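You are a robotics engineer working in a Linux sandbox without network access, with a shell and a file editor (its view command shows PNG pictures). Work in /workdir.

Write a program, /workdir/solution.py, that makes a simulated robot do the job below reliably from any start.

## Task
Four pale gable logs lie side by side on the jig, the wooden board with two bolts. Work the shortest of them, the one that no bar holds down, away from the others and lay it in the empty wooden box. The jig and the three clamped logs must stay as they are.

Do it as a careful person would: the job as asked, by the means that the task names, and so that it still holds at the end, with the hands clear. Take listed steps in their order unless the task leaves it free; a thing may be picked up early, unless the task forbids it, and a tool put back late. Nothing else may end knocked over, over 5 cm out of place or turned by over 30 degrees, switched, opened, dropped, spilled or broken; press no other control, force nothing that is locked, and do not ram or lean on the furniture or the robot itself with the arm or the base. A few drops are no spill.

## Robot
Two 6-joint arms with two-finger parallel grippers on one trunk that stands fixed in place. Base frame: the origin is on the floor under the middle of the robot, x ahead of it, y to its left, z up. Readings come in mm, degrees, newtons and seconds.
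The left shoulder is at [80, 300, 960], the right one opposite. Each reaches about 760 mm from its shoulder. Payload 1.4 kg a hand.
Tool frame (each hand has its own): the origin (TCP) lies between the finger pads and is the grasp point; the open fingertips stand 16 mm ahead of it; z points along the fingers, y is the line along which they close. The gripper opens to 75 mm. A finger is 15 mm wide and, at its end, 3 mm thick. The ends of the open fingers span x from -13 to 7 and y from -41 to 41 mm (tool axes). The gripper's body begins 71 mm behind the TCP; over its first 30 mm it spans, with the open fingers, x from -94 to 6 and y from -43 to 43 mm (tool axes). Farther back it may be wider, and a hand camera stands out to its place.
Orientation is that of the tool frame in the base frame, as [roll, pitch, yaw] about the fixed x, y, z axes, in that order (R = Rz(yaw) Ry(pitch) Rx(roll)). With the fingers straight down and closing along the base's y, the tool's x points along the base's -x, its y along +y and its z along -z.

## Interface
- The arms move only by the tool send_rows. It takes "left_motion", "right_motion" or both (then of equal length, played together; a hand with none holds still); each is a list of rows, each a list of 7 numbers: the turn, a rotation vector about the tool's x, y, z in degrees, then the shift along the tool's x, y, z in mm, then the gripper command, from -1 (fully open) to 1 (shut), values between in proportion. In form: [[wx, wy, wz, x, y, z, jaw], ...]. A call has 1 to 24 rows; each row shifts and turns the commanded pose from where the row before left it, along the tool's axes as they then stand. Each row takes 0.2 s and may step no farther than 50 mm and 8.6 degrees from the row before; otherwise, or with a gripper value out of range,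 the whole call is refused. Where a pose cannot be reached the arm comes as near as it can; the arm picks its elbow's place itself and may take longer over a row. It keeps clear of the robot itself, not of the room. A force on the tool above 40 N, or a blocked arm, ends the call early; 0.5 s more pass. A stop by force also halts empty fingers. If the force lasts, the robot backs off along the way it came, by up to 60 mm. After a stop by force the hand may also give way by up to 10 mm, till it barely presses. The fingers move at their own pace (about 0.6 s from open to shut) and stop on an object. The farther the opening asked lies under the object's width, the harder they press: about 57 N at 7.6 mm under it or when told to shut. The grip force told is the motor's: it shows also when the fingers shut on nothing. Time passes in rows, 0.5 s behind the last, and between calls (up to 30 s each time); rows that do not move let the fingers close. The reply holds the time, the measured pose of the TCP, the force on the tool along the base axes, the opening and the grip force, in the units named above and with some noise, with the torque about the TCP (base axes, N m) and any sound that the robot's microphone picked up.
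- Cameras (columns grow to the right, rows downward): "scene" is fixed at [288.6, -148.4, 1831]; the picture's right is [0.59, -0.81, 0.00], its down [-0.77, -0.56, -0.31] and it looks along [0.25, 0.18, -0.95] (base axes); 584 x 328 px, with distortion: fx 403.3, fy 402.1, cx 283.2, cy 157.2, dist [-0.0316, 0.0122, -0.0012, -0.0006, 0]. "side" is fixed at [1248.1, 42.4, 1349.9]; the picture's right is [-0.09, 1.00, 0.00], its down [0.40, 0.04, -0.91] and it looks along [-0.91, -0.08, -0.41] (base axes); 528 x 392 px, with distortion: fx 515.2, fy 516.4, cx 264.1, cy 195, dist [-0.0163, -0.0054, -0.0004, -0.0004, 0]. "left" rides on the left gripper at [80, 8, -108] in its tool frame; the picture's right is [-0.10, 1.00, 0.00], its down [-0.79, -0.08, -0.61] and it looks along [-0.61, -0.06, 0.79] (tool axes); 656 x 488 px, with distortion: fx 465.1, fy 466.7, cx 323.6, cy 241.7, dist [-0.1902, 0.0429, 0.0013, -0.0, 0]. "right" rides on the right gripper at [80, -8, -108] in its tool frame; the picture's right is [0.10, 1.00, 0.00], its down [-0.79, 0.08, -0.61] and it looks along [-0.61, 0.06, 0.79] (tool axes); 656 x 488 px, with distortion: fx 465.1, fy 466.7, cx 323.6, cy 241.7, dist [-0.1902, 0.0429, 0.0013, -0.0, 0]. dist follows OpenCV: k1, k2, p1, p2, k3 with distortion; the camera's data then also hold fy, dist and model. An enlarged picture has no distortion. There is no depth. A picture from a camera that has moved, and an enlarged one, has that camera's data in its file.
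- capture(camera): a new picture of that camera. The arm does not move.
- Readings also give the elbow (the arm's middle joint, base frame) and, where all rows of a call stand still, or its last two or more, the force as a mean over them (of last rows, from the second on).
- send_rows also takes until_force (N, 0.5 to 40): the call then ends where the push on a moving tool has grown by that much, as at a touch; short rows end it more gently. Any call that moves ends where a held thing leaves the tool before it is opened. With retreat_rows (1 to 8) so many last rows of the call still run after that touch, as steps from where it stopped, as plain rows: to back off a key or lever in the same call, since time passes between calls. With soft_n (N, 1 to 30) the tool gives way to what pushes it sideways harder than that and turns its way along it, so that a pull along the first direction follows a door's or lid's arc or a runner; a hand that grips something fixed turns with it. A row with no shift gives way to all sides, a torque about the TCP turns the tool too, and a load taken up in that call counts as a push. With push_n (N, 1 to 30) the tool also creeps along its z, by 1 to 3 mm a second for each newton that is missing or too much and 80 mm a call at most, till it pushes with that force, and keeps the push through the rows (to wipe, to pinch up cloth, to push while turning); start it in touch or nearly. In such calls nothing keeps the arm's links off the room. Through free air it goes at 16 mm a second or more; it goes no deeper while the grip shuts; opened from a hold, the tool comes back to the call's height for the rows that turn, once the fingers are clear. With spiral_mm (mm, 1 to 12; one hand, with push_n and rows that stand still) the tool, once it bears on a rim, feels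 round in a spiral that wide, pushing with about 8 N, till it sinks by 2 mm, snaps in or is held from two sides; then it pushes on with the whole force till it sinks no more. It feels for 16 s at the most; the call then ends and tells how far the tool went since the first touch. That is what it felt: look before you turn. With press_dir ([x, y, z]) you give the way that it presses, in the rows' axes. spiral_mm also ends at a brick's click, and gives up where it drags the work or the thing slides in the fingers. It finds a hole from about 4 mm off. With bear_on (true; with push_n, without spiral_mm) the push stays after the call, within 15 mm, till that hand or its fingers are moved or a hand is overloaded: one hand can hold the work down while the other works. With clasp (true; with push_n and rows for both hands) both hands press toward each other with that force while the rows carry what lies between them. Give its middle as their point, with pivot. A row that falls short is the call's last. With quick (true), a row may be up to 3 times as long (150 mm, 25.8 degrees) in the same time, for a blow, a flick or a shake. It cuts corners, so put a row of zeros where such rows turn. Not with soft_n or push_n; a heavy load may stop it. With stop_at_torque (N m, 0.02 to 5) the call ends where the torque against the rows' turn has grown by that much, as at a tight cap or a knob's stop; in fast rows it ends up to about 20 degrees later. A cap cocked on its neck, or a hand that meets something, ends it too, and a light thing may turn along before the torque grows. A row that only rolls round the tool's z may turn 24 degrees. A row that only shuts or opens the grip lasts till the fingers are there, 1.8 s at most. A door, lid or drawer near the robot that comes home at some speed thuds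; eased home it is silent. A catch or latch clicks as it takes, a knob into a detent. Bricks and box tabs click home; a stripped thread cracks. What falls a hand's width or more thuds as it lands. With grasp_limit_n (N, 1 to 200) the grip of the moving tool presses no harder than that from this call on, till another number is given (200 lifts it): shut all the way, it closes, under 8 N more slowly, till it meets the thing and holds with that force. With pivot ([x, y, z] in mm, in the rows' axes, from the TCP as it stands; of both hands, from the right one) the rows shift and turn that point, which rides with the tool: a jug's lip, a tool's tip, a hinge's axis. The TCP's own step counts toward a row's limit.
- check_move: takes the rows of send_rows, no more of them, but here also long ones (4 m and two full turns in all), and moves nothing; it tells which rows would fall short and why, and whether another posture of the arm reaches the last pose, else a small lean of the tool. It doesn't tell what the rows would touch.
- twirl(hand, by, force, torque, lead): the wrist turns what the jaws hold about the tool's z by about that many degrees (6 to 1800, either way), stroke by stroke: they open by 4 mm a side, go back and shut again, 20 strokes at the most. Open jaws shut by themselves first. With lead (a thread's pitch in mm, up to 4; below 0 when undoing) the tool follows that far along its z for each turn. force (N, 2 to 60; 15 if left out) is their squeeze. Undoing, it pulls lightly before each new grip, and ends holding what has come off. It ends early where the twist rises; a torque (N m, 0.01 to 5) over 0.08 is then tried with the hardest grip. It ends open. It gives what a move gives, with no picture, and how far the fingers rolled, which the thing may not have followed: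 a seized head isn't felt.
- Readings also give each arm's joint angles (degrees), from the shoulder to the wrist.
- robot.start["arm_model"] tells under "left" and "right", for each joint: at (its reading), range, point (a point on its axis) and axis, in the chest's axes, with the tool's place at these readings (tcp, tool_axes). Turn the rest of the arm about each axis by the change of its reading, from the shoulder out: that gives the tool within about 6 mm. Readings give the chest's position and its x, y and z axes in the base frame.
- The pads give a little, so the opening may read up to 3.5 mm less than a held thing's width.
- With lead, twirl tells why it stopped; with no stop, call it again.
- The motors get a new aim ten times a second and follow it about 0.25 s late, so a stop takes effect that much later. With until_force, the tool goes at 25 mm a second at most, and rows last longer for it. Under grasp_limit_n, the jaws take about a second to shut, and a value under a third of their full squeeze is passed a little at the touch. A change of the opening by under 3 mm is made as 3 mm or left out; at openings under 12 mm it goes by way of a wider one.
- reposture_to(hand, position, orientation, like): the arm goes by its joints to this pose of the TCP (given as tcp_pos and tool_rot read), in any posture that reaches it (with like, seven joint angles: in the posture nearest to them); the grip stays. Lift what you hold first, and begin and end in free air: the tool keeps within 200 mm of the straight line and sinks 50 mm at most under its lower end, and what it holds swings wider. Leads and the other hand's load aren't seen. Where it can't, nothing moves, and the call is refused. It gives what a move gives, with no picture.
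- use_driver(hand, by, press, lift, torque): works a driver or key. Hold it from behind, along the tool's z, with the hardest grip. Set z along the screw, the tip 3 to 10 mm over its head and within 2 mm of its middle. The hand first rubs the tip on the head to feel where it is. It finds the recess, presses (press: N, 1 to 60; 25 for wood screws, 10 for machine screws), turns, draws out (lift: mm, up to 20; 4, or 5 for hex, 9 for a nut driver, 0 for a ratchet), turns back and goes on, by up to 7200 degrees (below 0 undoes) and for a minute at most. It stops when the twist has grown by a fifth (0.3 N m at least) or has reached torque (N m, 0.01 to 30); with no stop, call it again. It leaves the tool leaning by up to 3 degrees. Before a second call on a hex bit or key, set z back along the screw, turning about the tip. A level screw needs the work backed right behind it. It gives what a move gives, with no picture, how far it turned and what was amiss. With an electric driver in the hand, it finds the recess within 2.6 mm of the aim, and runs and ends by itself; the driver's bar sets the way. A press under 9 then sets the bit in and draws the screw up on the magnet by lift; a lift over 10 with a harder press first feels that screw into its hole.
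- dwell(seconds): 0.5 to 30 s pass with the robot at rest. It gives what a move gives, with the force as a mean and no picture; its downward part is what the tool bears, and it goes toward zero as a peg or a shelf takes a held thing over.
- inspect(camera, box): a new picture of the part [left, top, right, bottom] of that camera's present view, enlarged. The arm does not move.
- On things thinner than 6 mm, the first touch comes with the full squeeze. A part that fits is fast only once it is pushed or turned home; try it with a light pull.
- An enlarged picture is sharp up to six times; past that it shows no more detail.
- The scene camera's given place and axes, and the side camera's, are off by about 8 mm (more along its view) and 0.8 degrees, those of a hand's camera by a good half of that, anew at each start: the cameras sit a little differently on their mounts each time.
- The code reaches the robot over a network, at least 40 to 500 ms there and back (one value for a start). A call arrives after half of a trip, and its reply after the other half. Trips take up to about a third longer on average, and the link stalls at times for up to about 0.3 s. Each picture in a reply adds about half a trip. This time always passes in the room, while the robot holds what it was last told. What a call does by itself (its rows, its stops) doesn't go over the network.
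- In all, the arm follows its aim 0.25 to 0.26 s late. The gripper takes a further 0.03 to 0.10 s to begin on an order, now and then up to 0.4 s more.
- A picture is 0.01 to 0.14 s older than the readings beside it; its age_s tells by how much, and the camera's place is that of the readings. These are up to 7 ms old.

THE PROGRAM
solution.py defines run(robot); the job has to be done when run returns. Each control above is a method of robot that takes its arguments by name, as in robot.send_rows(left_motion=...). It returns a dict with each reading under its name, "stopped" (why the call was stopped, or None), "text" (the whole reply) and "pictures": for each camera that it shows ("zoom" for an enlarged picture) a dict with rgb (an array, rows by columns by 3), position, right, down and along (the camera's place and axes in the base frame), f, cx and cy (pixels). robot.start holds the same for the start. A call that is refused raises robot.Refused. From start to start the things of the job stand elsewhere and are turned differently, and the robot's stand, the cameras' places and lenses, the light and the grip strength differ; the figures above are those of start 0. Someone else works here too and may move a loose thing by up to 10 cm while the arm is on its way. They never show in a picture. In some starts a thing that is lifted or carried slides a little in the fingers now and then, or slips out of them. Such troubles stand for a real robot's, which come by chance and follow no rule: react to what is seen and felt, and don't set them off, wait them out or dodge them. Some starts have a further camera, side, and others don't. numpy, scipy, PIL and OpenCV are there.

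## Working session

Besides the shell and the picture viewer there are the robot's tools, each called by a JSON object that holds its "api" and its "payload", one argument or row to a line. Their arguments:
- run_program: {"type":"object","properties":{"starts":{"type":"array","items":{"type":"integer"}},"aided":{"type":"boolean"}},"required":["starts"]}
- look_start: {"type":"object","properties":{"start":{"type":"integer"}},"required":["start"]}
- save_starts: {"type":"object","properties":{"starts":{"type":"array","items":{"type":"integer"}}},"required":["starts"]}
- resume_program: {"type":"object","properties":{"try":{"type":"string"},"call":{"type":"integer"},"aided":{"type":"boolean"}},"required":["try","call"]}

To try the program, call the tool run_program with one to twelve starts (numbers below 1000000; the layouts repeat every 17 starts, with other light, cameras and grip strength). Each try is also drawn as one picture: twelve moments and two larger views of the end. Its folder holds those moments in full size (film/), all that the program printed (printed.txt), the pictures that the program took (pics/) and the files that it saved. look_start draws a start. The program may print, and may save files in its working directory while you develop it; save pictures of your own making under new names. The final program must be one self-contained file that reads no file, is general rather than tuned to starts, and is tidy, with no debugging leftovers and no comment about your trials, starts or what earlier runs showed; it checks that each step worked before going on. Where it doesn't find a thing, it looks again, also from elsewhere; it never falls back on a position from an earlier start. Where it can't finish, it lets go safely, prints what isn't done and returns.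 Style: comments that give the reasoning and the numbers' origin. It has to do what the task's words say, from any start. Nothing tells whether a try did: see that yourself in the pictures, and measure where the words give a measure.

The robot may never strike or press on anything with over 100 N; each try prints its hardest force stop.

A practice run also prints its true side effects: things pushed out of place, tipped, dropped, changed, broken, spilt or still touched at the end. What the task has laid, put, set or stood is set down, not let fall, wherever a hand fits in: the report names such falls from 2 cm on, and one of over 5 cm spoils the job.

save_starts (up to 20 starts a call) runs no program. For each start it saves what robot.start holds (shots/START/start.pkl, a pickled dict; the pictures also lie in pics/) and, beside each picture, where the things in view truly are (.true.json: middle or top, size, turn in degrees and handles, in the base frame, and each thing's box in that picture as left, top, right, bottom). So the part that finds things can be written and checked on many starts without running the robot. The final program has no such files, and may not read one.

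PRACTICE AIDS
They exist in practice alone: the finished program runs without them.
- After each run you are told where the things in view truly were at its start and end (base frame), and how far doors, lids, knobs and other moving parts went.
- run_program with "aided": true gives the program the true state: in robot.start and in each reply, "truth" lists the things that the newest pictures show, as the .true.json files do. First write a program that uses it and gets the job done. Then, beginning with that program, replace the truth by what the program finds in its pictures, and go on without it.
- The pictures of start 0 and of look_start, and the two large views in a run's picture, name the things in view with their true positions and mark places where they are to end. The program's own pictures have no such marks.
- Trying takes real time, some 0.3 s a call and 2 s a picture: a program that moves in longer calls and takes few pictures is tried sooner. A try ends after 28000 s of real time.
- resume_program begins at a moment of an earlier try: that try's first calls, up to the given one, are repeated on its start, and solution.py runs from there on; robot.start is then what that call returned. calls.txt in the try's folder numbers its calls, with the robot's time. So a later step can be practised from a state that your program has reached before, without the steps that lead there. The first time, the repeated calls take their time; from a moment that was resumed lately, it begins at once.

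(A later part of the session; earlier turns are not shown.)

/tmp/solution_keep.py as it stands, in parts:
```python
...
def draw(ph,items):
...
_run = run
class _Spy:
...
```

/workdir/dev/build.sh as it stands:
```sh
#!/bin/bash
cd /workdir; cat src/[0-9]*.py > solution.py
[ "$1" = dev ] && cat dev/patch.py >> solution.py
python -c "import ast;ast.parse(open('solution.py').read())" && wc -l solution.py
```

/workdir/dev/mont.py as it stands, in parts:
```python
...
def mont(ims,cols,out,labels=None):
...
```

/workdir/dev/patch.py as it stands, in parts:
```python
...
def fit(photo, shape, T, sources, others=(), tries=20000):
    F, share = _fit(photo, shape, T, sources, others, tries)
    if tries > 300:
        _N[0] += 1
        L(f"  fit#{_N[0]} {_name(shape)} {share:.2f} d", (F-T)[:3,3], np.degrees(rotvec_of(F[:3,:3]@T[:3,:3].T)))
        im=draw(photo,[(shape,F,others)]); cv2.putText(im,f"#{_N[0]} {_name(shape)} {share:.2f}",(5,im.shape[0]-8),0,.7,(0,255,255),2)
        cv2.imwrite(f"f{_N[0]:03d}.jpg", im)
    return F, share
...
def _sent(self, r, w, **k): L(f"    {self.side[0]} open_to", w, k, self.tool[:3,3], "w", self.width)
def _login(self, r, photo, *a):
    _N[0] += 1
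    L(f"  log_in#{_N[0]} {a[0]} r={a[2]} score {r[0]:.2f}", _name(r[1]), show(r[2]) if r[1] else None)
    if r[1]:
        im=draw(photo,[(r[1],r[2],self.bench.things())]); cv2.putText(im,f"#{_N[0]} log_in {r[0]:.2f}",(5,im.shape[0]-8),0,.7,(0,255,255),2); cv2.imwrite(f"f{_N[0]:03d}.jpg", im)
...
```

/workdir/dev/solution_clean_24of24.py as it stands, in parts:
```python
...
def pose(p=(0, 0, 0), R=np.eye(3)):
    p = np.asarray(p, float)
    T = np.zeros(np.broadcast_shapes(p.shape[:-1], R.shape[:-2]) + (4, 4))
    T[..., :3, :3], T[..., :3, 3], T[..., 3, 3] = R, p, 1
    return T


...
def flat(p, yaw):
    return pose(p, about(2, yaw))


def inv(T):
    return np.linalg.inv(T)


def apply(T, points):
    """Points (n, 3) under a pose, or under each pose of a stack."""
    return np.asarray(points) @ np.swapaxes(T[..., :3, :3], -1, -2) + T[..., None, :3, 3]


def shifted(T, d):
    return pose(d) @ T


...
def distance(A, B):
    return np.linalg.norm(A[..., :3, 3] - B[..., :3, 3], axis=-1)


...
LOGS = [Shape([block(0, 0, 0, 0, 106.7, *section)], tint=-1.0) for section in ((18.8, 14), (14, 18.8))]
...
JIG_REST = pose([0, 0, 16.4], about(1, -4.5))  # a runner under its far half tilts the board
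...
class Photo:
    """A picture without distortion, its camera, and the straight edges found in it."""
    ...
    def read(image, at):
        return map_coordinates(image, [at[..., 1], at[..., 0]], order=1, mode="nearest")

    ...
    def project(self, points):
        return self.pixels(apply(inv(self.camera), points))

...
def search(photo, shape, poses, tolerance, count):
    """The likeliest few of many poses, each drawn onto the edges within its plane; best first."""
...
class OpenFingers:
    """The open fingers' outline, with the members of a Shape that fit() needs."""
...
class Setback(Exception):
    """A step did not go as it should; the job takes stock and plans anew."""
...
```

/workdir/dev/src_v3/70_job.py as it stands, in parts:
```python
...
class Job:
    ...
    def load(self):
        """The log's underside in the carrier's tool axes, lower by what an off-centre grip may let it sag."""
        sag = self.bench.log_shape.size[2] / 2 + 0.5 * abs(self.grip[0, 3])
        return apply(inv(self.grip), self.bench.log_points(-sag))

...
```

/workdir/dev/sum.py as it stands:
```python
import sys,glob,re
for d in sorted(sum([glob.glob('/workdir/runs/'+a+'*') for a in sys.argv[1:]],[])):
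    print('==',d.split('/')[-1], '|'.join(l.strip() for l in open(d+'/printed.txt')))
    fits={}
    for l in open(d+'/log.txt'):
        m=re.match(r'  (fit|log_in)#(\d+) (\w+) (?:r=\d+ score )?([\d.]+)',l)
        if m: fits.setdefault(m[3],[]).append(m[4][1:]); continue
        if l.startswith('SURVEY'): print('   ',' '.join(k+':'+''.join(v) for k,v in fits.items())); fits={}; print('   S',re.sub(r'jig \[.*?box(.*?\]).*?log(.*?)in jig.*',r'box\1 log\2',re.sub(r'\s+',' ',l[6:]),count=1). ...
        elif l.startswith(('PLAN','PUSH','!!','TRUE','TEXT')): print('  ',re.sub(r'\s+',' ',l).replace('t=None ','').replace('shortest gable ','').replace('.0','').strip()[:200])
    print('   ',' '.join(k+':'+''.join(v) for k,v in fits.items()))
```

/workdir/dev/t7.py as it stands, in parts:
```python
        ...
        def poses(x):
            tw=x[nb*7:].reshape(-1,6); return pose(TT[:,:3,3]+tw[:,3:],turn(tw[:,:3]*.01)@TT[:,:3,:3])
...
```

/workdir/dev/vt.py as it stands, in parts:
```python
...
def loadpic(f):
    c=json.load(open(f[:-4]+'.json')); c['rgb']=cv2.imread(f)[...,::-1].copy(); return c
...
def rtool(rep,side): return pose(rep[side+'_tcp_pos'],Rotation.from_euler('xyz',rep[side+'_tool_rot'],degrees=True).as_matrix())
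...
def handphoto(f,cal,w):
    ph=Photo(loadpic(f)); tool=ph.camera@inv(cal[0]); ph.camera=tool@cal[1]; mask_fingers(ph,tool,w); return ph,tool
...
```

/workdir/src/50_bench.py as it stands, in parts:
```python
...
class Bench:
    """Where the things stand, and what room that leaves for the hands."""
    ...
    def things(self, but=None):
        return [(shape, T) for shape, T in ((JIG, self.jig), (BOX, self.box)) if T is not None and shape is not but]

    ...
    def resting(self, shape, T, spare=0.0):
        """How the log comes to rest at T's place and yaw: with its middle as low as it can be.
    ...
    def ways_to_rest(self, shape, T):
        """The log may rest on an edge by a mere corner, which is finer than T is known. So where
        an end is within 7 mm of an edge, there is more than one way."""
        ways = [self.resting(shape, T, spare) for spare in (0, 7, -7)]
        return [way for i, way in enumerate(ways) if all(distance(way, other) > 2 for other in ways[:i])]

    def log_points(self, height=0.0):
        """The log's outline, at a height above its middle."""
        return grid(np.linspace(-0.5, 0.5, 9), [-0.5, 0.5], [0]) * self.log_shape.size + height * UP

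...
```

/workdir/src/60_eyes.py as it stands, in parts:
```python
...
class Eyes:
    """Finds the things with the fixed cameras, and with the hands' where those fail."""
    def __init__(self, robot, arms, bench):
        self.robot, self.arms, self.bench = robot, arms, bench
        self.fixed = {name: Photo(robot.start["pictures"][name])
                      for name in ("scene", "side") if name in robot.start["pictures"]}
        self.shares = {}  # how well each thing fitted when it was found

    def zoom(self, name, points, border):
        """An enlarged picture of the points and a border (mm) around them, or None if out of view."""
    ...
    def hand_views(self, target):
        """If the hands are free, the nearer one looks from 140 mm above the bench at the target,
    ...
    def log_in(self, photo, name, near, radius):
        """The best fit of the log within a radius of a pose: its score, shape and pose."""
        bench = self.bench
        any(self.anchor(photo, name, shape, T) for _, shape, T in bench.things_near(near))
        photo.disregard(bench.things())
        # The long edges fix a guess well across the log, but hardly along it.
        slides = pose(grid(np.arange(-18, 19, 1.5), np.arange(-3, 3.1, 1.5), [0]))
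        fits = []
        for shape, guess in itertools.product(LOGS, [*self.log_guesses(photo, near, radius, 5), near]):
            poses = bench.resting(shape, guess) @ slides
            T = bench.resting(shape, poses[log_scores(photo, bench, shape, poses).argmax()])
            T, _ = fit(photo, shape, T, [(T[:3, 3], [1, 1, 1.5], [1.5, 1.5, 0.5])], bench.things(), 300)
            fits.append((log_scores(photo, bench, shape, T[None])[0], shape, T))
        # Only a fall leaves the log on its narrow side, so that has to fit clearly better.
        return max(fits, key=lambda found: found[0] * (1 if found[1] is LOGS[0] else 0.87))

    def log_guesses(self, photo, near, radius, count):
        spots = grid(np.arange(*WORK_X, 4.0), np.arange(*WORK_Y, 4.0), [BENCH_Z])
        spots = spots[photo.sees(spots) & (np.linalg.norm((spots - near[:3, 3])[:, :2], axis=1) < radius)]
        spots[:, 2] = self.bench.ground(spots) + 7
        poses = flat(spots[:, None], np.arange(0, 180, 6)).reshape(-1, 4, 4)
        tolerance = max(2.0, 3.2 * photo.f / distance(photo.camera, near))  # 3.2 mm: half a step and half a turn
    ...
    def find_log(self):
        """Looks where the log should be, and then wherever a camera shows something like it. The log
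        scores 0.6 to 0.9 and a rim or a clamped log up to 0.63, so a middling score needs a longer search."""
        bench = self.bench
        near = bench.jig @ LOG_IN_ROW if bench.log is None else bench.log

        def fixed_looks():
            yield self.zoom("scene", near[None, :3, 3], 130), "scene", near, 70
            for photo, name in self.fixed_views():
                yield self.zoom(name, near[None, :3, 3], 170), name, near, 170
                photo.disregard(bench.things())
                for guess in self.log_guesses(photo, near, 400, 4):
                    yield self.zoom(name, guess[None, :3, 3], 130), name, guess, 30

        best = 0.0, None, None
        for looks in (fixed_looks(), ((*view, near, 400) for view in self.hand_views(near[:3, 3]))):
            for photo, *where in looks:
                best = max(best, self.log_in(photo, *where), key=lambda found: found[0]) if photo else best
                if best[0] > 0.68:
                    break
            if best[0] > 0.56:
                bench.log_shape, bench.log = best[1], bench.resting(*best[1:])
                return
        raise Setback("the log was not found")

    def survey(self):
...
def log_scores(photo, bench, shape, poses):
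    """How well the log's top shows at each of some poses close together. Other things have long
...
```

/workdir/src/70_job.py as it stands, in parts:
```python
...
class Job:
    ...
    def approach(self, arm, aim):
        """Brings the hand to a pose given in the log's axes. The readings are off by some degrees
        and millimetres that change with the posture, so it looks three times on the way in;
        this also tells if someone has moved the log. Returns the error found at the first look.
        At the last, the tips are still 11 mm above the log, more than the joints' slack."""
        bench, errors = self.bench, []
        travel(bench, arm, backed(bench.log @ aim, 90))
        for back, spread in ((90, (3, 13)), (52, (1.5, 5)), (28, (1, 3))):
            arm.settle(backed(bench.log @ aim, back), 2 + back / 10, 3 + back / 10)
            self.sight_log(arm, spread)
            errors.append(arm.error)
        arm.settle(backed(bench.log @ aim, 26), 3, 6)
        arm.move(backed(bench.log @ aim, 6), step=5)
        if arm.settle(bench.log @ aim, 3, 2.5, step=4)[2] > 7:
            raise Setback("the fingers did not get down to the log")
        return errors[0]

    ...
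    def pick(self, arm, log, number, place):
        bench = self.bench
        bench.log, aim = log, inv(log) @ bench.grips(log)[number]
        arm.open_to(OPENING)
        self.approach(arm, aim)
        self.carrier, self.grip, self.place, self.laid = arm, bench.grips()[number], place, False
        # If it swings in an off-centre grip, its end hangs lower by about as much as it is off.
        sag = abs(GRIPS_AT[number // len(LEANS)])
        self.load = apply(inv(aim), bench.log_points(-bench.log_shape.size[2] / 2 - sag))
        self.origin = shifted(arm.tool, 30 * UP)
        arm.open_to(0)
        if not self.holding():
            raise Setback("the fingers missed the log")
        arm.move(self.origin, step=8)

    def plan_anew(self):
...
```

View /workdir/dev/m.png

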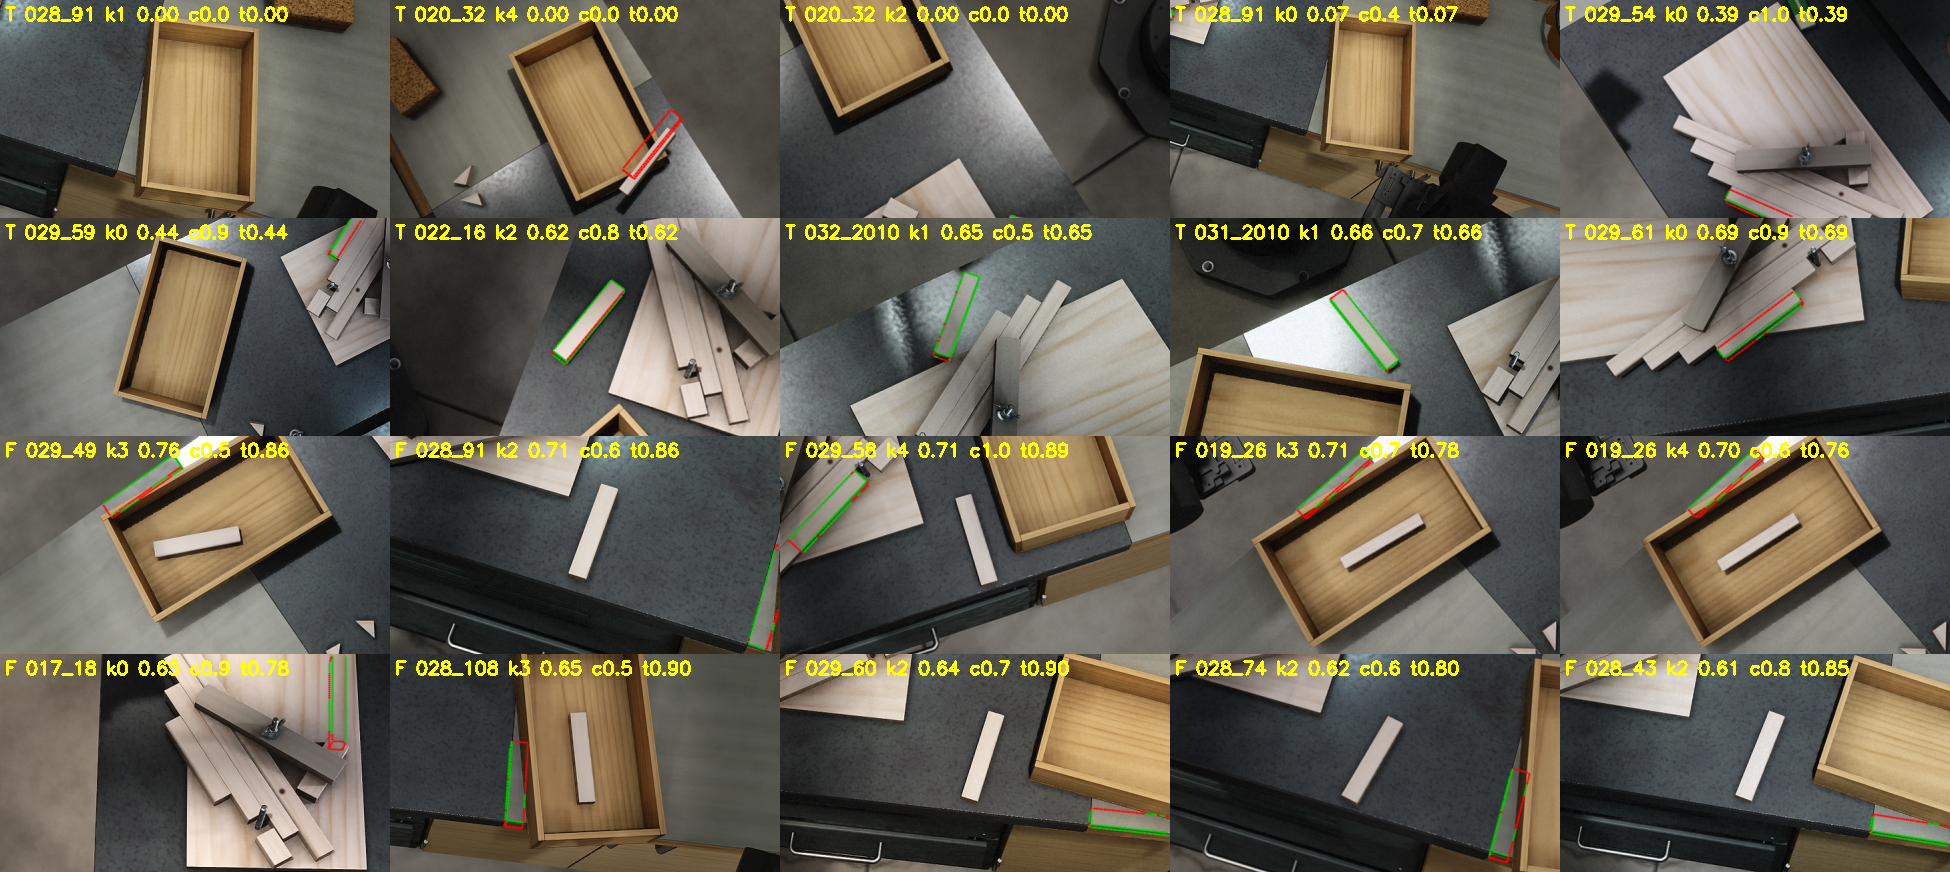

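```bash
cd /workdir && python - <<'E'
def sub(f,a,b):
    s=open(f).read(); assert s.count(a)==1,(f,a); open(f,'w').write(s.replace(a,b))
f='src/60_eyes.py'
sub(f,'''        """The best fit of the log within a radius of a pose: its score, shape and pose."""
''','''        """Fits of the log within a radius of a pose: for each its score, shape and pose."""
''')
sub(f,'''            T = bench.resting(shape, poses[log_scores(photo, bench, shape, poses).argmax()])
            T, _ = fit(photo, shape, T, [(T[:3, 3], [1, 1, 1.5], [1.5, 1.5, 0.5])], bench.things(), 300)
            fits.append((log_scores(photo, bench, shape, T[None])[0], shape, T))
        # Only a fall leaves the log on its narrow side, so that has to fit clearly better.
        return max(fits, key=lambda found: found[0] * (1 if found[1] is LOGS[0] else 0.87))
''','''            for T in bench.ways_to_rest(shape, poses[log_scores(photo, bench, shape, poses).argmax()]):
                T, _ = fit(photo, shape, T, [(T[:3, 3], [2, 2, 1.5], [2.5, 2.5, 1.5])], bench.things(), 800)
                fits.append((log_scores(photo, bench, shape, T[None])[0], shape, T))
        return fits

    def merit(self, found):
        """Ranks the fits. Only a fall leaves the log on its narrow side, so that has to fit clearly
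        better. So has a place that a hand has already gone to: what shows there may be no log."""
        score, shape, T = found
        visits = sum(distance(T, place) < 30 for place in self.visited)
        return score * (1 if shape is LOGS[0] else 0.87) * 0.82 ** visits
''')
sub(f,'''        scores 0.6 to 0.9 and a rim or a clamped log up to 0.63, so a middling score needs a longer search."""
''','''        scores 0.6 to 0.9, a strip of bench or of a clamped log seldom over 0.65. So a middling score
        needs a longer search, and a weak one counts only when the hands' cameras find nothing better."""
''')
sub(f,'''        best = 0.0, None, None
        for looks in (fixed_looks(), ((*view, near, 400) for view in self.hand_views(near[:3, 3]))):
            for photo, *where in looks:
                best = max(best, self.log_in(photo, *where), key=lambda found: found[0]) if photo else best
                if best[0] > 0.68:
                    break
            if best[0] > 0.56:
                bench.log_shape, bench.log = best[1], bench.resting(*best[1:])
                return
        raise Setback("the log was not found")
''','''        fits = []
        hand_looks = ((*view, near, 400) for view in self.hand_views(near[:3, 3]))
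        for looks, least in ((fixed_looks(), 0.56), (hand_looks, 0.48)):
            for photo, *where in looks:
                fits += self.log_in(photo, *where) if photo else []
                if any(self.merit(found) > 0.68 for found in fits):
                    break
            fair = [found for found in fits if found[0] > least]
            if fair:
                _, bench.log_shape, T = max(fair, key=self.merit)
                bench.log = min(bench.ways_to_rest(bench.log_shape, T), key=lambda way: distance(way, T))
                return
        raise Setback("the log was not found")
''')
sub(f,'''        self.shares = {}  # how well each thing fitted when it was found
''','''        self.shares = {}   # how well each thing fitted when it was found
        self.visited = []  # the log's poses that a hand has gone to since the log was last gripped
''')
f='src/70_job.py'
sub(f,'''        bench, errors = self.bench, []
''','''        bench, errors = self.bench, []
        self.eyes.visited.append(bench.log)
''')
sub(f,'''            raise Setback("the fingers missed the log")
''','''            raise Setback("the fingers missed the log")
        self.eyes.visited.clear()
''')
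sub('dev/patch.py','''def _login(self, r, photo, *a):
''','''def _login(self, r, photo, *a):
    r = max(r, key=self.merit)
''')
E
cat > dev/t35.py <<'E'
# the log search in hand pictures (first look of each approach), as a stand-in for hand_views
import os; os.environ['OMP_NUM_THREADS']='1'; os.environ['OPENBLAS_NUM_THREADS']='1'
exec(open('/workdir/dev/vt.py').read())
cv2.setNumThreads(1)
from multiprocessing import Pool
d0=pickle.load(open('/workdir/shots/0/start.pkl','rb'))
MOUNT={s:inv(rtool(d0,s))@Photo(d0['pictures'][s]).camera for s in('left','right')}
def cal(f,side):
    ph=Photo(loadpic(f)); M=MOUNT[side]; ph.camera=M
    F,sc=fit(ph,OpenFingers(75),np.eye(4),[(M[:3,3],.45,5.)],tries=4000); return M,inv(F)@M
cases=[]
for c in pickle.load(open('/workdir/dev/cases.pkl','rb')):
    if c['k']==0 or not c['f'].split('/')[3].startswith(('028','029')): continue
    later=[f for f in sorted(glob.glob(os.path.dirname(c['f'])+'/*.png')) if f>c['f'] and ('left' in f or 'right' in f)]
    if len(later)>=3 and len([f for f in glob.glob(os.path.dirname(c['f'])+'/*.png') if later[0]<f<later[2]])==1: cases.append({**c,'f':later[0],'w':34})
J=flat([661.3,288,870],0.4)@JIG_REST; B=flat([608.2,-100.5,870],-125.2)
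for n in ('057','063'): cases.append(dict(f=f'/workdir/runs/032_start2010/pics/{n}_left.png',jig=J,box=B,log=flat([528,267,882],-48),w=75))
def one(c):
    side='left' if 'left' in c['f'] else 'right'
    first=[f for f in sorted(glob.glob(os.path.dirname(c['f'])+f'/*{side}.png'))][1]
    b=Bench(); b.jig,b.box=c['jig'],c['box']; e=Eyes.__new__(Eyes); e.bench=b; e.visited=[]
    ph=handphoto(c['f'],cal(first,side),c['w'])[0]
    t=time.time(); fits=e.log_in(ph,None,shifted(c['log'],[30,40,0])@flat([0,0,0],25),400); t=time.time()-t
    ok=lambda T:(lambda l:abs(l[0,3])<14 and abs(l[1,3])<10 and abs(l[0,0])>.98)(inv(c['log'])@T)
    return f"{c['f'][14:]} true {max([0]+[s for s,_,T in fits if ok(T)]):.2f} false {max([0]+[s for s,_,T in fits if not ok(T)]):.2f} {t:.1f}s"
if __name__=='__main__':
    with Pool(2) as p: print('\n'.join(p.map(one,cases)))
E
time python dev/t35.py
```

```text
028_start108/pics/053_left.png true 0.73 false 0.08 3.3s
028_start108/pics/097_right.png true 0.82 false 0.48 2.6s
028_start39/pics/048_left.png true 0.77 false 0.09 2.2s
028_start39/pics/108_right.png true 0.86 false 0.38 2.6s
028_start42/pics/052_left.png true 0.53 false 0.43 3.4s
028_start42/pics/096_right.png true 0.42 false 0.57 3.5s
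028_start43/pics/049_left.png true 0.69 false 0.78 3.3s
028_start43/pics/092_right.png true 0.80 false 0.44 2.6s
028_start45/pics/050_left.png true 0.45 false 0.00 2.3s
028_start46/pics/047_left.png true 0.44 false 0.80 2.7s
028_start46/pics/110_left.png true 0.74 false 0.40 2.4s
028_start46/pics/150_right.png true 0.00 false 0.61 3.6s
028_start47/pics/048_left.png true 0.49 false 0.46 3.9s
028_start48/pics/052_left.png true 0.74 false 0.45 2.8s
028_start48/pics/094_right.png true 0.00 false 0.40 2.9s
028_start74/pics/054_left.png true 0.66 false 0.40 3.2s
028_start74/pics/101_right.png true 0.73 false 0.33 2.7s
028_start91/pics/075_left.png true 0.00 false 0.51 3.5s
028_start91/pics/118_right.png true 0.75 false 0.39 2.8s
029_start49/pics/055_left.png true 0.83 false 0.06 3.0s
029_start49/pics/100_right.png true 0.00 false 0.49 3.3s
029_start50/pics/053_left.png true 0.84 false 0.04 2.7s
029_start50/pics/097_right.png true 0.85 false 0.72 2.4s
029_start51/pics/057_left.png true 0.71 false 0.32 3.7s
029_start51/pics/097_right.png true 0.00 false 0.47 2.8s
029_start52/pics/053_left.png true 0.79 false 0.31 3.2s
029_start52/pics/094_right.png true 0.00 false 0.61 2.9s
029_start53/pics/049_left.png true 0.66 false 0.09 3.3s
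029_start53/pics/111_right.png true 0.66 false 0.18 2.2s
029_start54/pics/053_left.png true 0.70 false 0.07 2.4s
029_start54/pics/095_right.png true 0.74 false 0.34 2.5s
029_start55/pics/049_left.png true 0.71 false 0.32 3.1s
029_start55/pics/094_right.png true 0.00 false 0.58 2.4s
029_start56/pics/049_left.png true 0.65 false 0.47 2.9s
029_start56/pics/089_right.png true 0.71 false 0.36 2.6s
029_start58/pics/053_left.png true 0.88 false 0.54 2.9s
029_start58/pics/114_left.png true 0.75 false 0.59 2.5s
029_start58/pics/153_right.png true 0.00 false 0.47 3.1s
029_start59/pics/055_left.png true 0.77 false 0.34 2.8s
029_start59/pics/098_right.png true 0.88 false 0.54 2.7s
029_start60/pics/048_left.png true 0.60 false 0.56 3.2s
029_start60/pics/092_right.png true 0.67 false 0.60 2.7s
029_start61/pics/053_left.png true 0.82 false 0.05 3.0s
029_start61/pics/096_right.png true 0.82 false 0.59 2.5s
032_start2010/pics/057_left.png true 0.64 false 0.43 2.6s
032_start2010/pics/063_left.png true 0.00 false 0.26 2.7s
real	1m37.674s
user	2m49.200s
sys	0m6.907s
```

```bash
cd /workdir && cat > dev/t36.py <<'E'
exec(open('/workdir/dev/t35.py').read().split("def one(c)")[0])
want='028_start42/pics/096 028_start43/pics/049 028_start45/pics/050 028_start46/pics/047 028_start46/pics/150 028_start48/pics/094 028_start91/pics/075 029_start49/pics/100 029_start50/pics/097 029_start52/pics/094 029_start55/pics/094 029_start58/pics/153'.split()
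ims=[];lab=[]
for c in cases:
    if not any(w in c['f'] for w in want): continue
    side='left' if 'left' in c['f'] else 'right'
    first=[f for f in sorted(glob.glob(os.path.dirname(c['f'])+f'/*{side}.png'))][1]
    b=Bench(); b.jig,b.box=c['jig'],c['box']; e=Eyes.__new__(Eyes); e.bench=b; e.visited=[]
    ph=handphoto(c['f'],cal(first,side),c['w'])[0]; c0=ph.camera.copy()
    fits=e.log_in(ph,None,shifted(c['log'],[30,40,0])@flat([0,0,0],25),400)
    s,sh,T=max(fits,key=e.merit)
    im=draw(ph,[(sh,T)])
    for p in ph.project(apply(c['log'],b.log_points(7))): cv2.circle(im,tuple(map(int,p)),3,(255,0,255),-1)
    ims.append(cv2.resize(im,None,fx=.7,fy=.7,interpolation=cv2.INTER_AREA)); lab.append(f"{c['f'][14:25]} {s:.2f} d{distance(T,ph.camera):.0f} anch{distance(c0,ph.camera):.0f}")
mont(ims,4,'/workdir/dev/m.png',lab)
E
python dev/t36.py
```

```text
(no output)
```

View /workdir/dev/m.png

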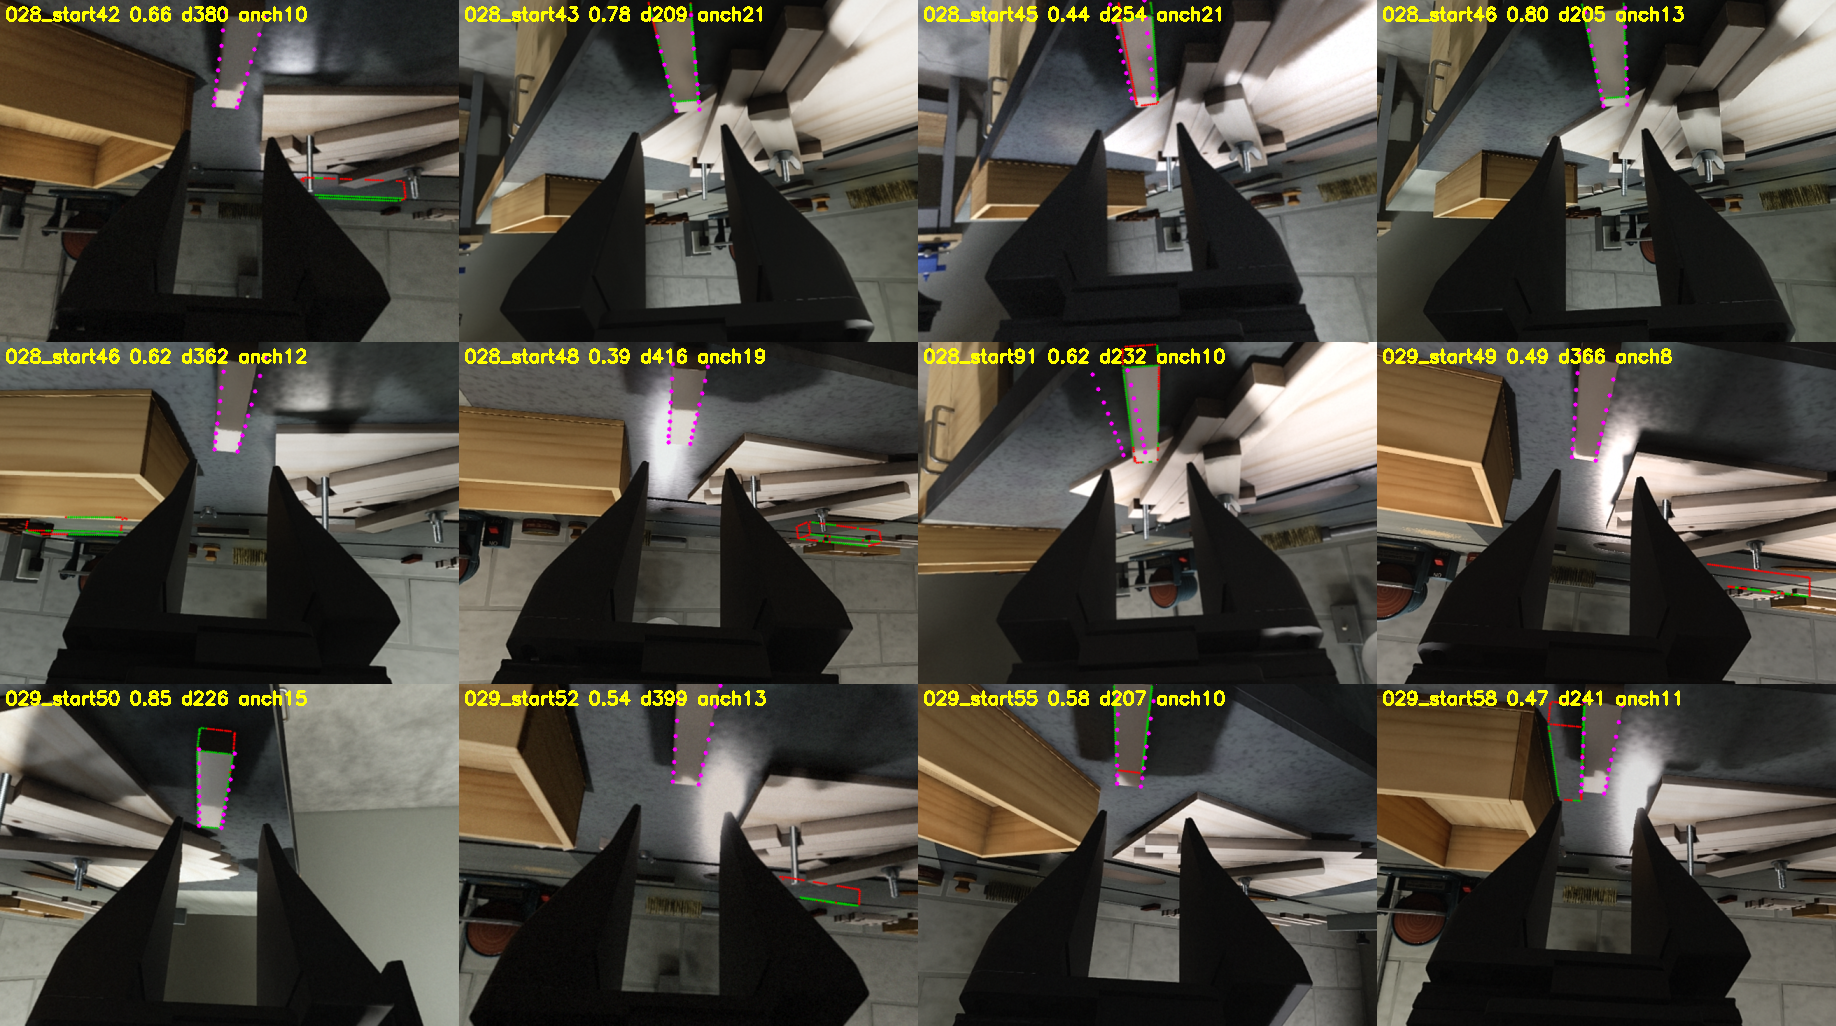

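```bash
cd /workdir && cat > dev/exp9.py <<'E'


_log_in = Eyes.log_in
def _blind(self, photo, name, near, radius):
    return [] if name and _B[0] else _log_in(self, photo, name, near, radius)
Eyes.log_in = _blind
_B = [True]
def run(robot):
    robot.start["pictures"].pop("side", None)
    _run(_Spy(robot))
E
dev/build.sh dev && cat dev/exp8.py >> solution.py
```

```text
1367 solution.py
```

{"api": "run_program", "payload": {
  "starts": [2010],
  "aided": true
}}

```text
start 2010: the program ran to its end; ended at 349 s after 158 calls; force stops 0; side effects: none; picture: runs/033_start2010/film.png
truly, at the start (base frame, mm): shortest gable log middle [586.0, 221.0, 887.0], turned -60.0 degrees; kit box top [614.0, -109.0, 875.0], turned -125.0 degrees; short gable log middle [602.0, 231.0, 888.0], turned -60.0 degrees; long gable log middle [619.0, 241.0, 890.0], turned -60.0 degrees; longest gable log middle [636.0, 251.0, 891.0], turned -60.0 degrees; long hold-down bar middle [659.0, 247.0, 906.0], turned -33.0 degrees; left wing nut middle [661.0, 245.0, 921.0], turned -90.0 degrees; small parts jig middle [667.0, 280.0, 905.0], turned -90.0 degrees; kit box middle [614.0, -109.0, 900.0], turned -125.0 degrees; heel block middle [665.0, 121.0, 893.0], turned -60.0 degrees; heel block middle [717.0, 211.0, 897.0], turned -120.0 degrees; sanding block middle [800.0, -320.0, 885.0], turned -82.0 degrees; eraser middle [785.0, 440.0, 876.0], turned -102.0 degrees; pine offcut middle [791.0, -140.0, 877.0], turned -133.0 degrees; pine offcut middle [800.0, -95.0, 877.0], turned -9.0 degrees
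truly, at the end (base frame, mm): shortest gable log middle [612.0, -131.0, 882.0], turned 45.0 degrees; kit box top [614.0, -109.0, 875.0], turned -125.0 degrees; short gable log middle [603.0, 231.0, 888.0], turned -60.0 degrees; long gable log middle [619.0, 241.0, 890.0], turned -60.0 degrees; longest gable log middle [636.0, 251.0, 891.0], turned -60.0 degrees; left wing nut middle [661.0, 245.0, 921.0], turned -90.0 degrees; long hold-down bar middle [659.0, 247.0, 906.0], turned -33.0 degrees; small parts jig middle [667.0, 280.0, 905.0], turned -90.0 degrees; kit box middle [614.0, -109.0, 900.0], turned -125.0 degrees; heel block middle [665.0, 121.0, 893.0], turned -60.0 degrees; heel block middle [717.0, 211.0, 897.0], turned -120.0 degrees
Setback: the log is not where it was seen
The shortest log lies in the box.
```

```bash
cd /workdir && python dev/sum.py 033_start2010 | cut -c1-200 | head -40; dev/build.sh dev && cat dev/exp9.py >> solution.py
```

```text
== 033_start2010 Setback: the log is not where it was seen|The shortest log lies in the box.
   TRUE log [586, 221, 887] -60 5 [877, 897]
   TRUE kit box [614, -109, 900] -125 0 [870, 930]
    FING:.72.84 JIG:.76.79 BOX:.73 LOG:.73.44.02.56.16.73 LOGe:.28.23.05.05.25.00.27 scene:.70
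   S box [ 608.2 -100.5 870. ] log [580.1 229.2 887.1] [ 4.5 -2.5 -59.9]
   PLAN None
   PUSH left [580.1 229.2 887.1] [ 4.5 -2.5 -59.9] [63.5 0. 12.2] [180. 30. 180.]
   TRUE log [528, 259, 877] -44 0 [870, 884]
    hJIGBOX:.75.78.76 LOG:.69.74.87.75.71.75.72.24.22.07 JIG:.76.82 BOX:.74 LOGe:.59.53.58.24.22.04.07 scene:.78
   S box [ 608.2 -100.4 870. ] log [521.8 266.6 877. ] [ 0. 0. 135.9]
   PLAN (17.3, 'left', -44, -2, 34, '[528. 24. 877.] [ 0. 0. 12.]')
   TRUE log [540, 23, 911] 12 2 [902, 921]
   TRUE log [536, 14, 877] 13 0 [870, 884]
    hJIGBOX:.64.63.59 LOG:.83.72.67.83.83.29.74.29.83 hBOXJIG:.58 JIG:.76 BOX:.74.65 LOGe:.64.64.29.57.26.59 scene:.78
   S box [ 608.3 -100.4 870. ] log [529.9 22.2 877. ] [ 0. 0. 12.9]
   PLAN (20.9, 'right', 13, -2, 34, '[ 594.4 -120. 882. ] [ 0. 0. 54.9]')
   TRUE log [571, 66, 877] 13 0 [870, 884]
   !! pick the log is not where it was seen
    hBOXJIG:.52.50 LOG:.59.15.89.56.25.26.27.07 JIG:.76 BOX:.74.65 LOGe:.61.40.27.27.27.04 scene:.88
   S box [ 608.3 -100.4 870. ] log [565.4 74. 877. ] [ 0. 0. 12.8]
   PLAN (15.4, 'left', 13, -2, 34, '[528. 24. 877.] [ 0. 0. 12.]')
   TRUE log [534, 19, 910] 12 0 [903, 918]
   TRUE log [538, 15, 877] 13 0 [870, 884]
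    hJIGBOX:.66.65.62 LOG:.75.77.74.83.83.76.29.28.83 hBOXJIG:.58 JIG:.76 BOX:.74.66 LOGe:.63.62.58.29.28.58 scene:.72
   S box [ 608.3 -100.4 870. ] log [530.9 23.1 877. ] [ 0. 0. 12.9]
   PLAN (20.7, 'right', 13, -2, 34, '[ 601.8 -125.2 882. ] [ 0. 0. 44.9]')
   TRUE log [614, -140, 956] 44 3 [946, 966]
   TRUE log [611, -131, 918] 45 2 [910, 926]
   TRUE log [612, -131, 882] 45 0 [875, 889]
    hBOXJIG:.54.50.53 LOG:.64.67.59.87.87.79.30.52.87 hBOX:.49.52 BOX:.49.51.73.71 JIG:.76 LOGe:.60.59.55.29.40.59 scene:.83
   S box [ 608.3 -100.4 870. ] log [ 606.2 -122.4 882. ] [ 0. 0. 44.8]
    
1367 solution.py
```

{"api": "run_program", "payload": {
  "starts": [120,123,126,130],
  "aided": true
}}

```text
start 120: the program ran to its end; ended at 350 s after 176 calls; force stops 0; side effects: none; picture: runs/034_start120/film.png
truly, at the start (base frame, mm): shortest gable log middle [536.0, 221.0, 887.0], turned -60.0 degrees; kit box top [501.0, -151.0, 875.0], turned 84.0 degrees; short gable log middle [552.0, 231.0, 888.0], turned -60.0 degrees; long gable log middle [569.0, 241.0, 890.0], turned -60.0 degrees; longest gable log middle [586.0, 251.0, 891.0], turned -60.0 degrees; long hold-down bar middle [609.0, 247.0, 906.0], turned -33.0 degrees; left wing nut middle [611.0, 245.0, 921.0], turned -90.0 degrees; small parts jig middle [617.0, 280.0, 905.0], turned -90.0 degrees; kit box middle [501.0, -151.0, 900.0], turned 84.0 degrees; heel block middle [615.0, 121.0, 893.0], turned -60.0 degrees; heel block middle [667.0, 211.0, 897.0], turned -120.0 degrees; eraser middle [735.0, 440.0, 876.0], turned -102.0 degrees; sanding block middle [750.0, -320.0, 885.0], turned -82.0 degrees
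truly, at the end (base frame, mm): shortest gable log middle [499.0, -174.0, 882.0], turned 85.0 degrees; kit box top [501.0, -151.0, 875.0], turned 84.0 degrees; short gable log middle [552.0, 231.0, 888.0], turned -60.0 degrees; long gable log middle [569.0, 241.0, 890.0], turned -60.0 degrees; kit box middle [501.0, -151.0, 900.0], turned 84.0 degrees; longest gable log middle [586.0, 251.0, 891.0], turned -60.0 degrees; left wing nut middle [611.0, 245.0, 921.0], turned -90.0 degrees; long hold-down bar middle [609.0, 247.0, 906.0], turned -33.0 degrees; small parts jig middle [617.0, 280.0, 905.0], turned -90.0 degrees; heel block middle [667.0, 211.0, 897.0], turned -120.0 degrees; heel block middle [615.0, 121.0, 893.0], turned -60.0 degrees; eraser middle [735.0, 440.0, 876.0], turned -102.0 degrees; sanding block middle [750.0, -320.0, 885.0], turned -82.0 degrees
The shortest log lies in the box.

start 123: the program ran to its end; ended at 364 s after 180 calls; force stops 0; side effects: none; picture: runs/034_start123/film.png
truly, at the start (base frame, mm): shortest gable log middle [586.0, 221.0, 887.0], turned -60.0 degrees; kit box top [614.0, -109.0, 875.0], turned -125.0 degrees; short gable log middle [602.0, 231.0, 888.0], turned -60.0 degrees; long gable log middle [619.0, 241.0, 890.0], turned -60.0 degrees; longest gable log middle [636.0, 251.0, 891.0], turned -60.0 degrees; long hold-down bar middle [659.0, 247.0, 906.0], turned -33.0 degrees; left wing nut middle [661.0, 245.0, 921.0], turned -90.0 degrees; small parts jig middle [667.0, 280.0, 905.0], turned -90.0 degrees; kit box middle [614.0, -109.0, 900.0], turned -125.0 degrees; heel block middle [665.0, 121.0, 893.0], turned -60.0 degrees; heel block middle [717.0, 211.0, 897.0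], turned -120.0 degrees; sanding block middle [800.0, -320.0, 885.0], turned -82.0 degrees; eraser middle [785.0, 440.0, 876.0], turned -102.0 degrees; pine offcut middle [791.0, -140.0, 877.0], turned -133.0 degrees; pine offcut middle [800.0, -95.0, 877.0], turned -9.0 degrees
truly, at the end (base frame, mm): shortest gable log middle [603.0, -127.0, 882.0], turned 55.0 degrees; kit box top [614.0, -109.0, 875.0], turned -125.0 degrees; short gable log middle [602.0, 231.0, 888.0], turned -60.0 degrees; long gable log middle [619.0, 241.0, 890.0], turned -60.0 degrees; longest gable log middle [636.0, 251.0, 891.0], turned -60.0 degrees; left wing nut middle [661.0, 246.0, 921.0], turned -90.0 degrees; long hold-down bar middle [659.0, 248.0, 906.0], turned -33.0 degrees; small parts jig middle [667.0, 280.0, 905.0], turned -90.0 degrees; kit box middle [614.0, -109.0, 900.0], turned -125.0 degrees; heel block middle [664.0, 121.0, 893.0], turned -60.0 degrees; heel block middle [717.0, 211.0, 897.0], turned -120.0 degrees
The shortest log lies in the box.

start 126: the program ran to its end; ended at 574 s after 220 calls; force stops 0; side effects: none; picture: runs/034_start126/film.png
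truly, at the start (base frame, mm): shortest gable log middle [586.0, 221.0, 887.0], turned -60.0 degrees; kit box top [628.0, -59.0, 875.0], turned -1.0 degrees; short gable log middle [602.0, 231.0, 888.0], turned -60.0 degrees; long gable log middle [619.0, 241.0, 890.0], turned -60.0 degrees; longest gable log middle [636.0, 251.0, 891.0], turned -60.0 degrees; long hold-down bar middle [659.0, 247.0, 906.0], turned -33.0 degrees; left wing nut middle [661.0, 245.0, 921.0], turned -90.0 degrees; small parts jig middle [667.0, 280.0, 905.0], turned -90.0 degrees; heel block middle [665.0, 121.0, 893.0], turned -60.0 degrees; heel block middle [717.0, 211.0, 897.0], turned -120.0 degrees; kit box middle [628.0, -59.0, 900.0], turned -1.0 degrees; sanding block middle [800.0, -320.0, 885.0], turned -82.0 degrees; eraser middle [785.0, 440.0, 876.0], turned -102.0 degrees; pine offcut middle [791.0, -140.0, 877.0], turned -133.0 degrees; pine offcut middle [800.0, -95.0, 877.0], turned -9.0 degrees
truly, at the end (base frame, mm): shortest gable log middle [586.0, 221.0, 887.0], turned -60.0 degrees; kit box top [628.0, -59.0, 875.0], turned -1.0 degrees; short gable log middle [602.0, 231.0, 888.0], turned -60.0 degrees; long gable log middle [619.0, 241.0, 890.0], turned -60.0 degrees; longest gable log middle [636.0, 251.0, 891.0], turned -60.0 degrees; long hold-down bar middle [659.0, 247.0, 906.0], turned -33.0 degrees; left wing nut middle [661.0, 245.0, 921.0], turned -90.0 degrees; small parts jig middle [667.0, 280.0, 905.0], turned -90.0 degrees; kit box middle [628.0, -59.0, 900.0], turned -1.0 degrees; heel block middle [665.0, 121.0, 893.0], turned -60.0 degrees; heel block middle [717.0, 211.0, 897.0], turned -120.0 degrees
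Setback: the log is not where it was seen
Setback: no hand can get at the log
Setback: the log was not found
Setback: the log was not found
Setback: the log was not found
Setback: the log was not found
Setback: the log was not found
Not done: the shortest log was not seen lying in the box.

start 130: the program ran to its end; ended at 299 s after 143 calls; force stops 0; side effects: none; picture: runs/034_start130/film.png
truly, at the start (base frame, mm): shortest gable log middle [536.0, 221.0, 887.0], turned -60.0 degrees; kit box top [545.0, -73.0, 875.0], turned 178.0 degrees; short gable log middle [552.0, 231.0, 888.0], turned -60.0 degrees; long gable log middle [569.0, 241.0, 890.0], turned -60.0 degrees; longest gable log middle [586.0, 251.0, 891.0], turned -60.0 degrees; long hold-down bar middle [609.0, 247.0, 906.0], turned -33.0 degrees; left wing nut middle [611.0, 245.0, 921.0], turned -90.0 degrees; small parts jig middle [617.0, 280.0, 905.0], turned -90.0 degrees; kit box middle [545.0, -73.0, 900.0], turned 178.0 degrees; heel block middle [615.0, 121.0, 893.0], turned -60.0 degrees; heel block middle [667.0, 211.0, 897.0], turned -120.0 degrees; sanding block middle [750.0, -320.0, 885.0], turned -82.0 degrees; eraser middle [735.0, 440.0, 876.0], turned -102.0 degrees; pine offcut middle [741.0, -140.0, 877.0], turned -133.0 degrees; pine offcut middle [750.0, -95.0, 877.0], turned -9.0 degrees; safety glasses middle [761.0, -565.0, 892.0], turned -170.0 degrees
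truly, at the end (base frame, mm): shortest gable log middle [527.0, -86.0, 882.0], turned -12.0 degrees; kit box top [545.0, -73.0, 875.0], turned 178.0 degrees; short gable log middle [552.0, 231.0, 888.0], turned -60.0 degrees; long gable log middle [569.0, 241.0, 890.0], turned -60.0 degrees; longest gable log middle [586.0, 251.0, 891.0], turned -60.0 degrees; left wing nut middle [611.0, 245.0, 921.0], turned -90.0 degrees; long hold-down bar middle [609.0, 247.0, 906.0], turned -33.0 degrees; small parts jig middle [617.0, 280.0, 905.0], turned -90.0 degrees; kit box middle [545.0, -73.0, 900.0], turned 178.0 degrees; heel block middle [667.0, 211.0, 897.0], turned -120.0 degrees; heel block middle [615.0, 121.0, 893.0], turned -60.0 degrees
The shortest log lies in the box.
```

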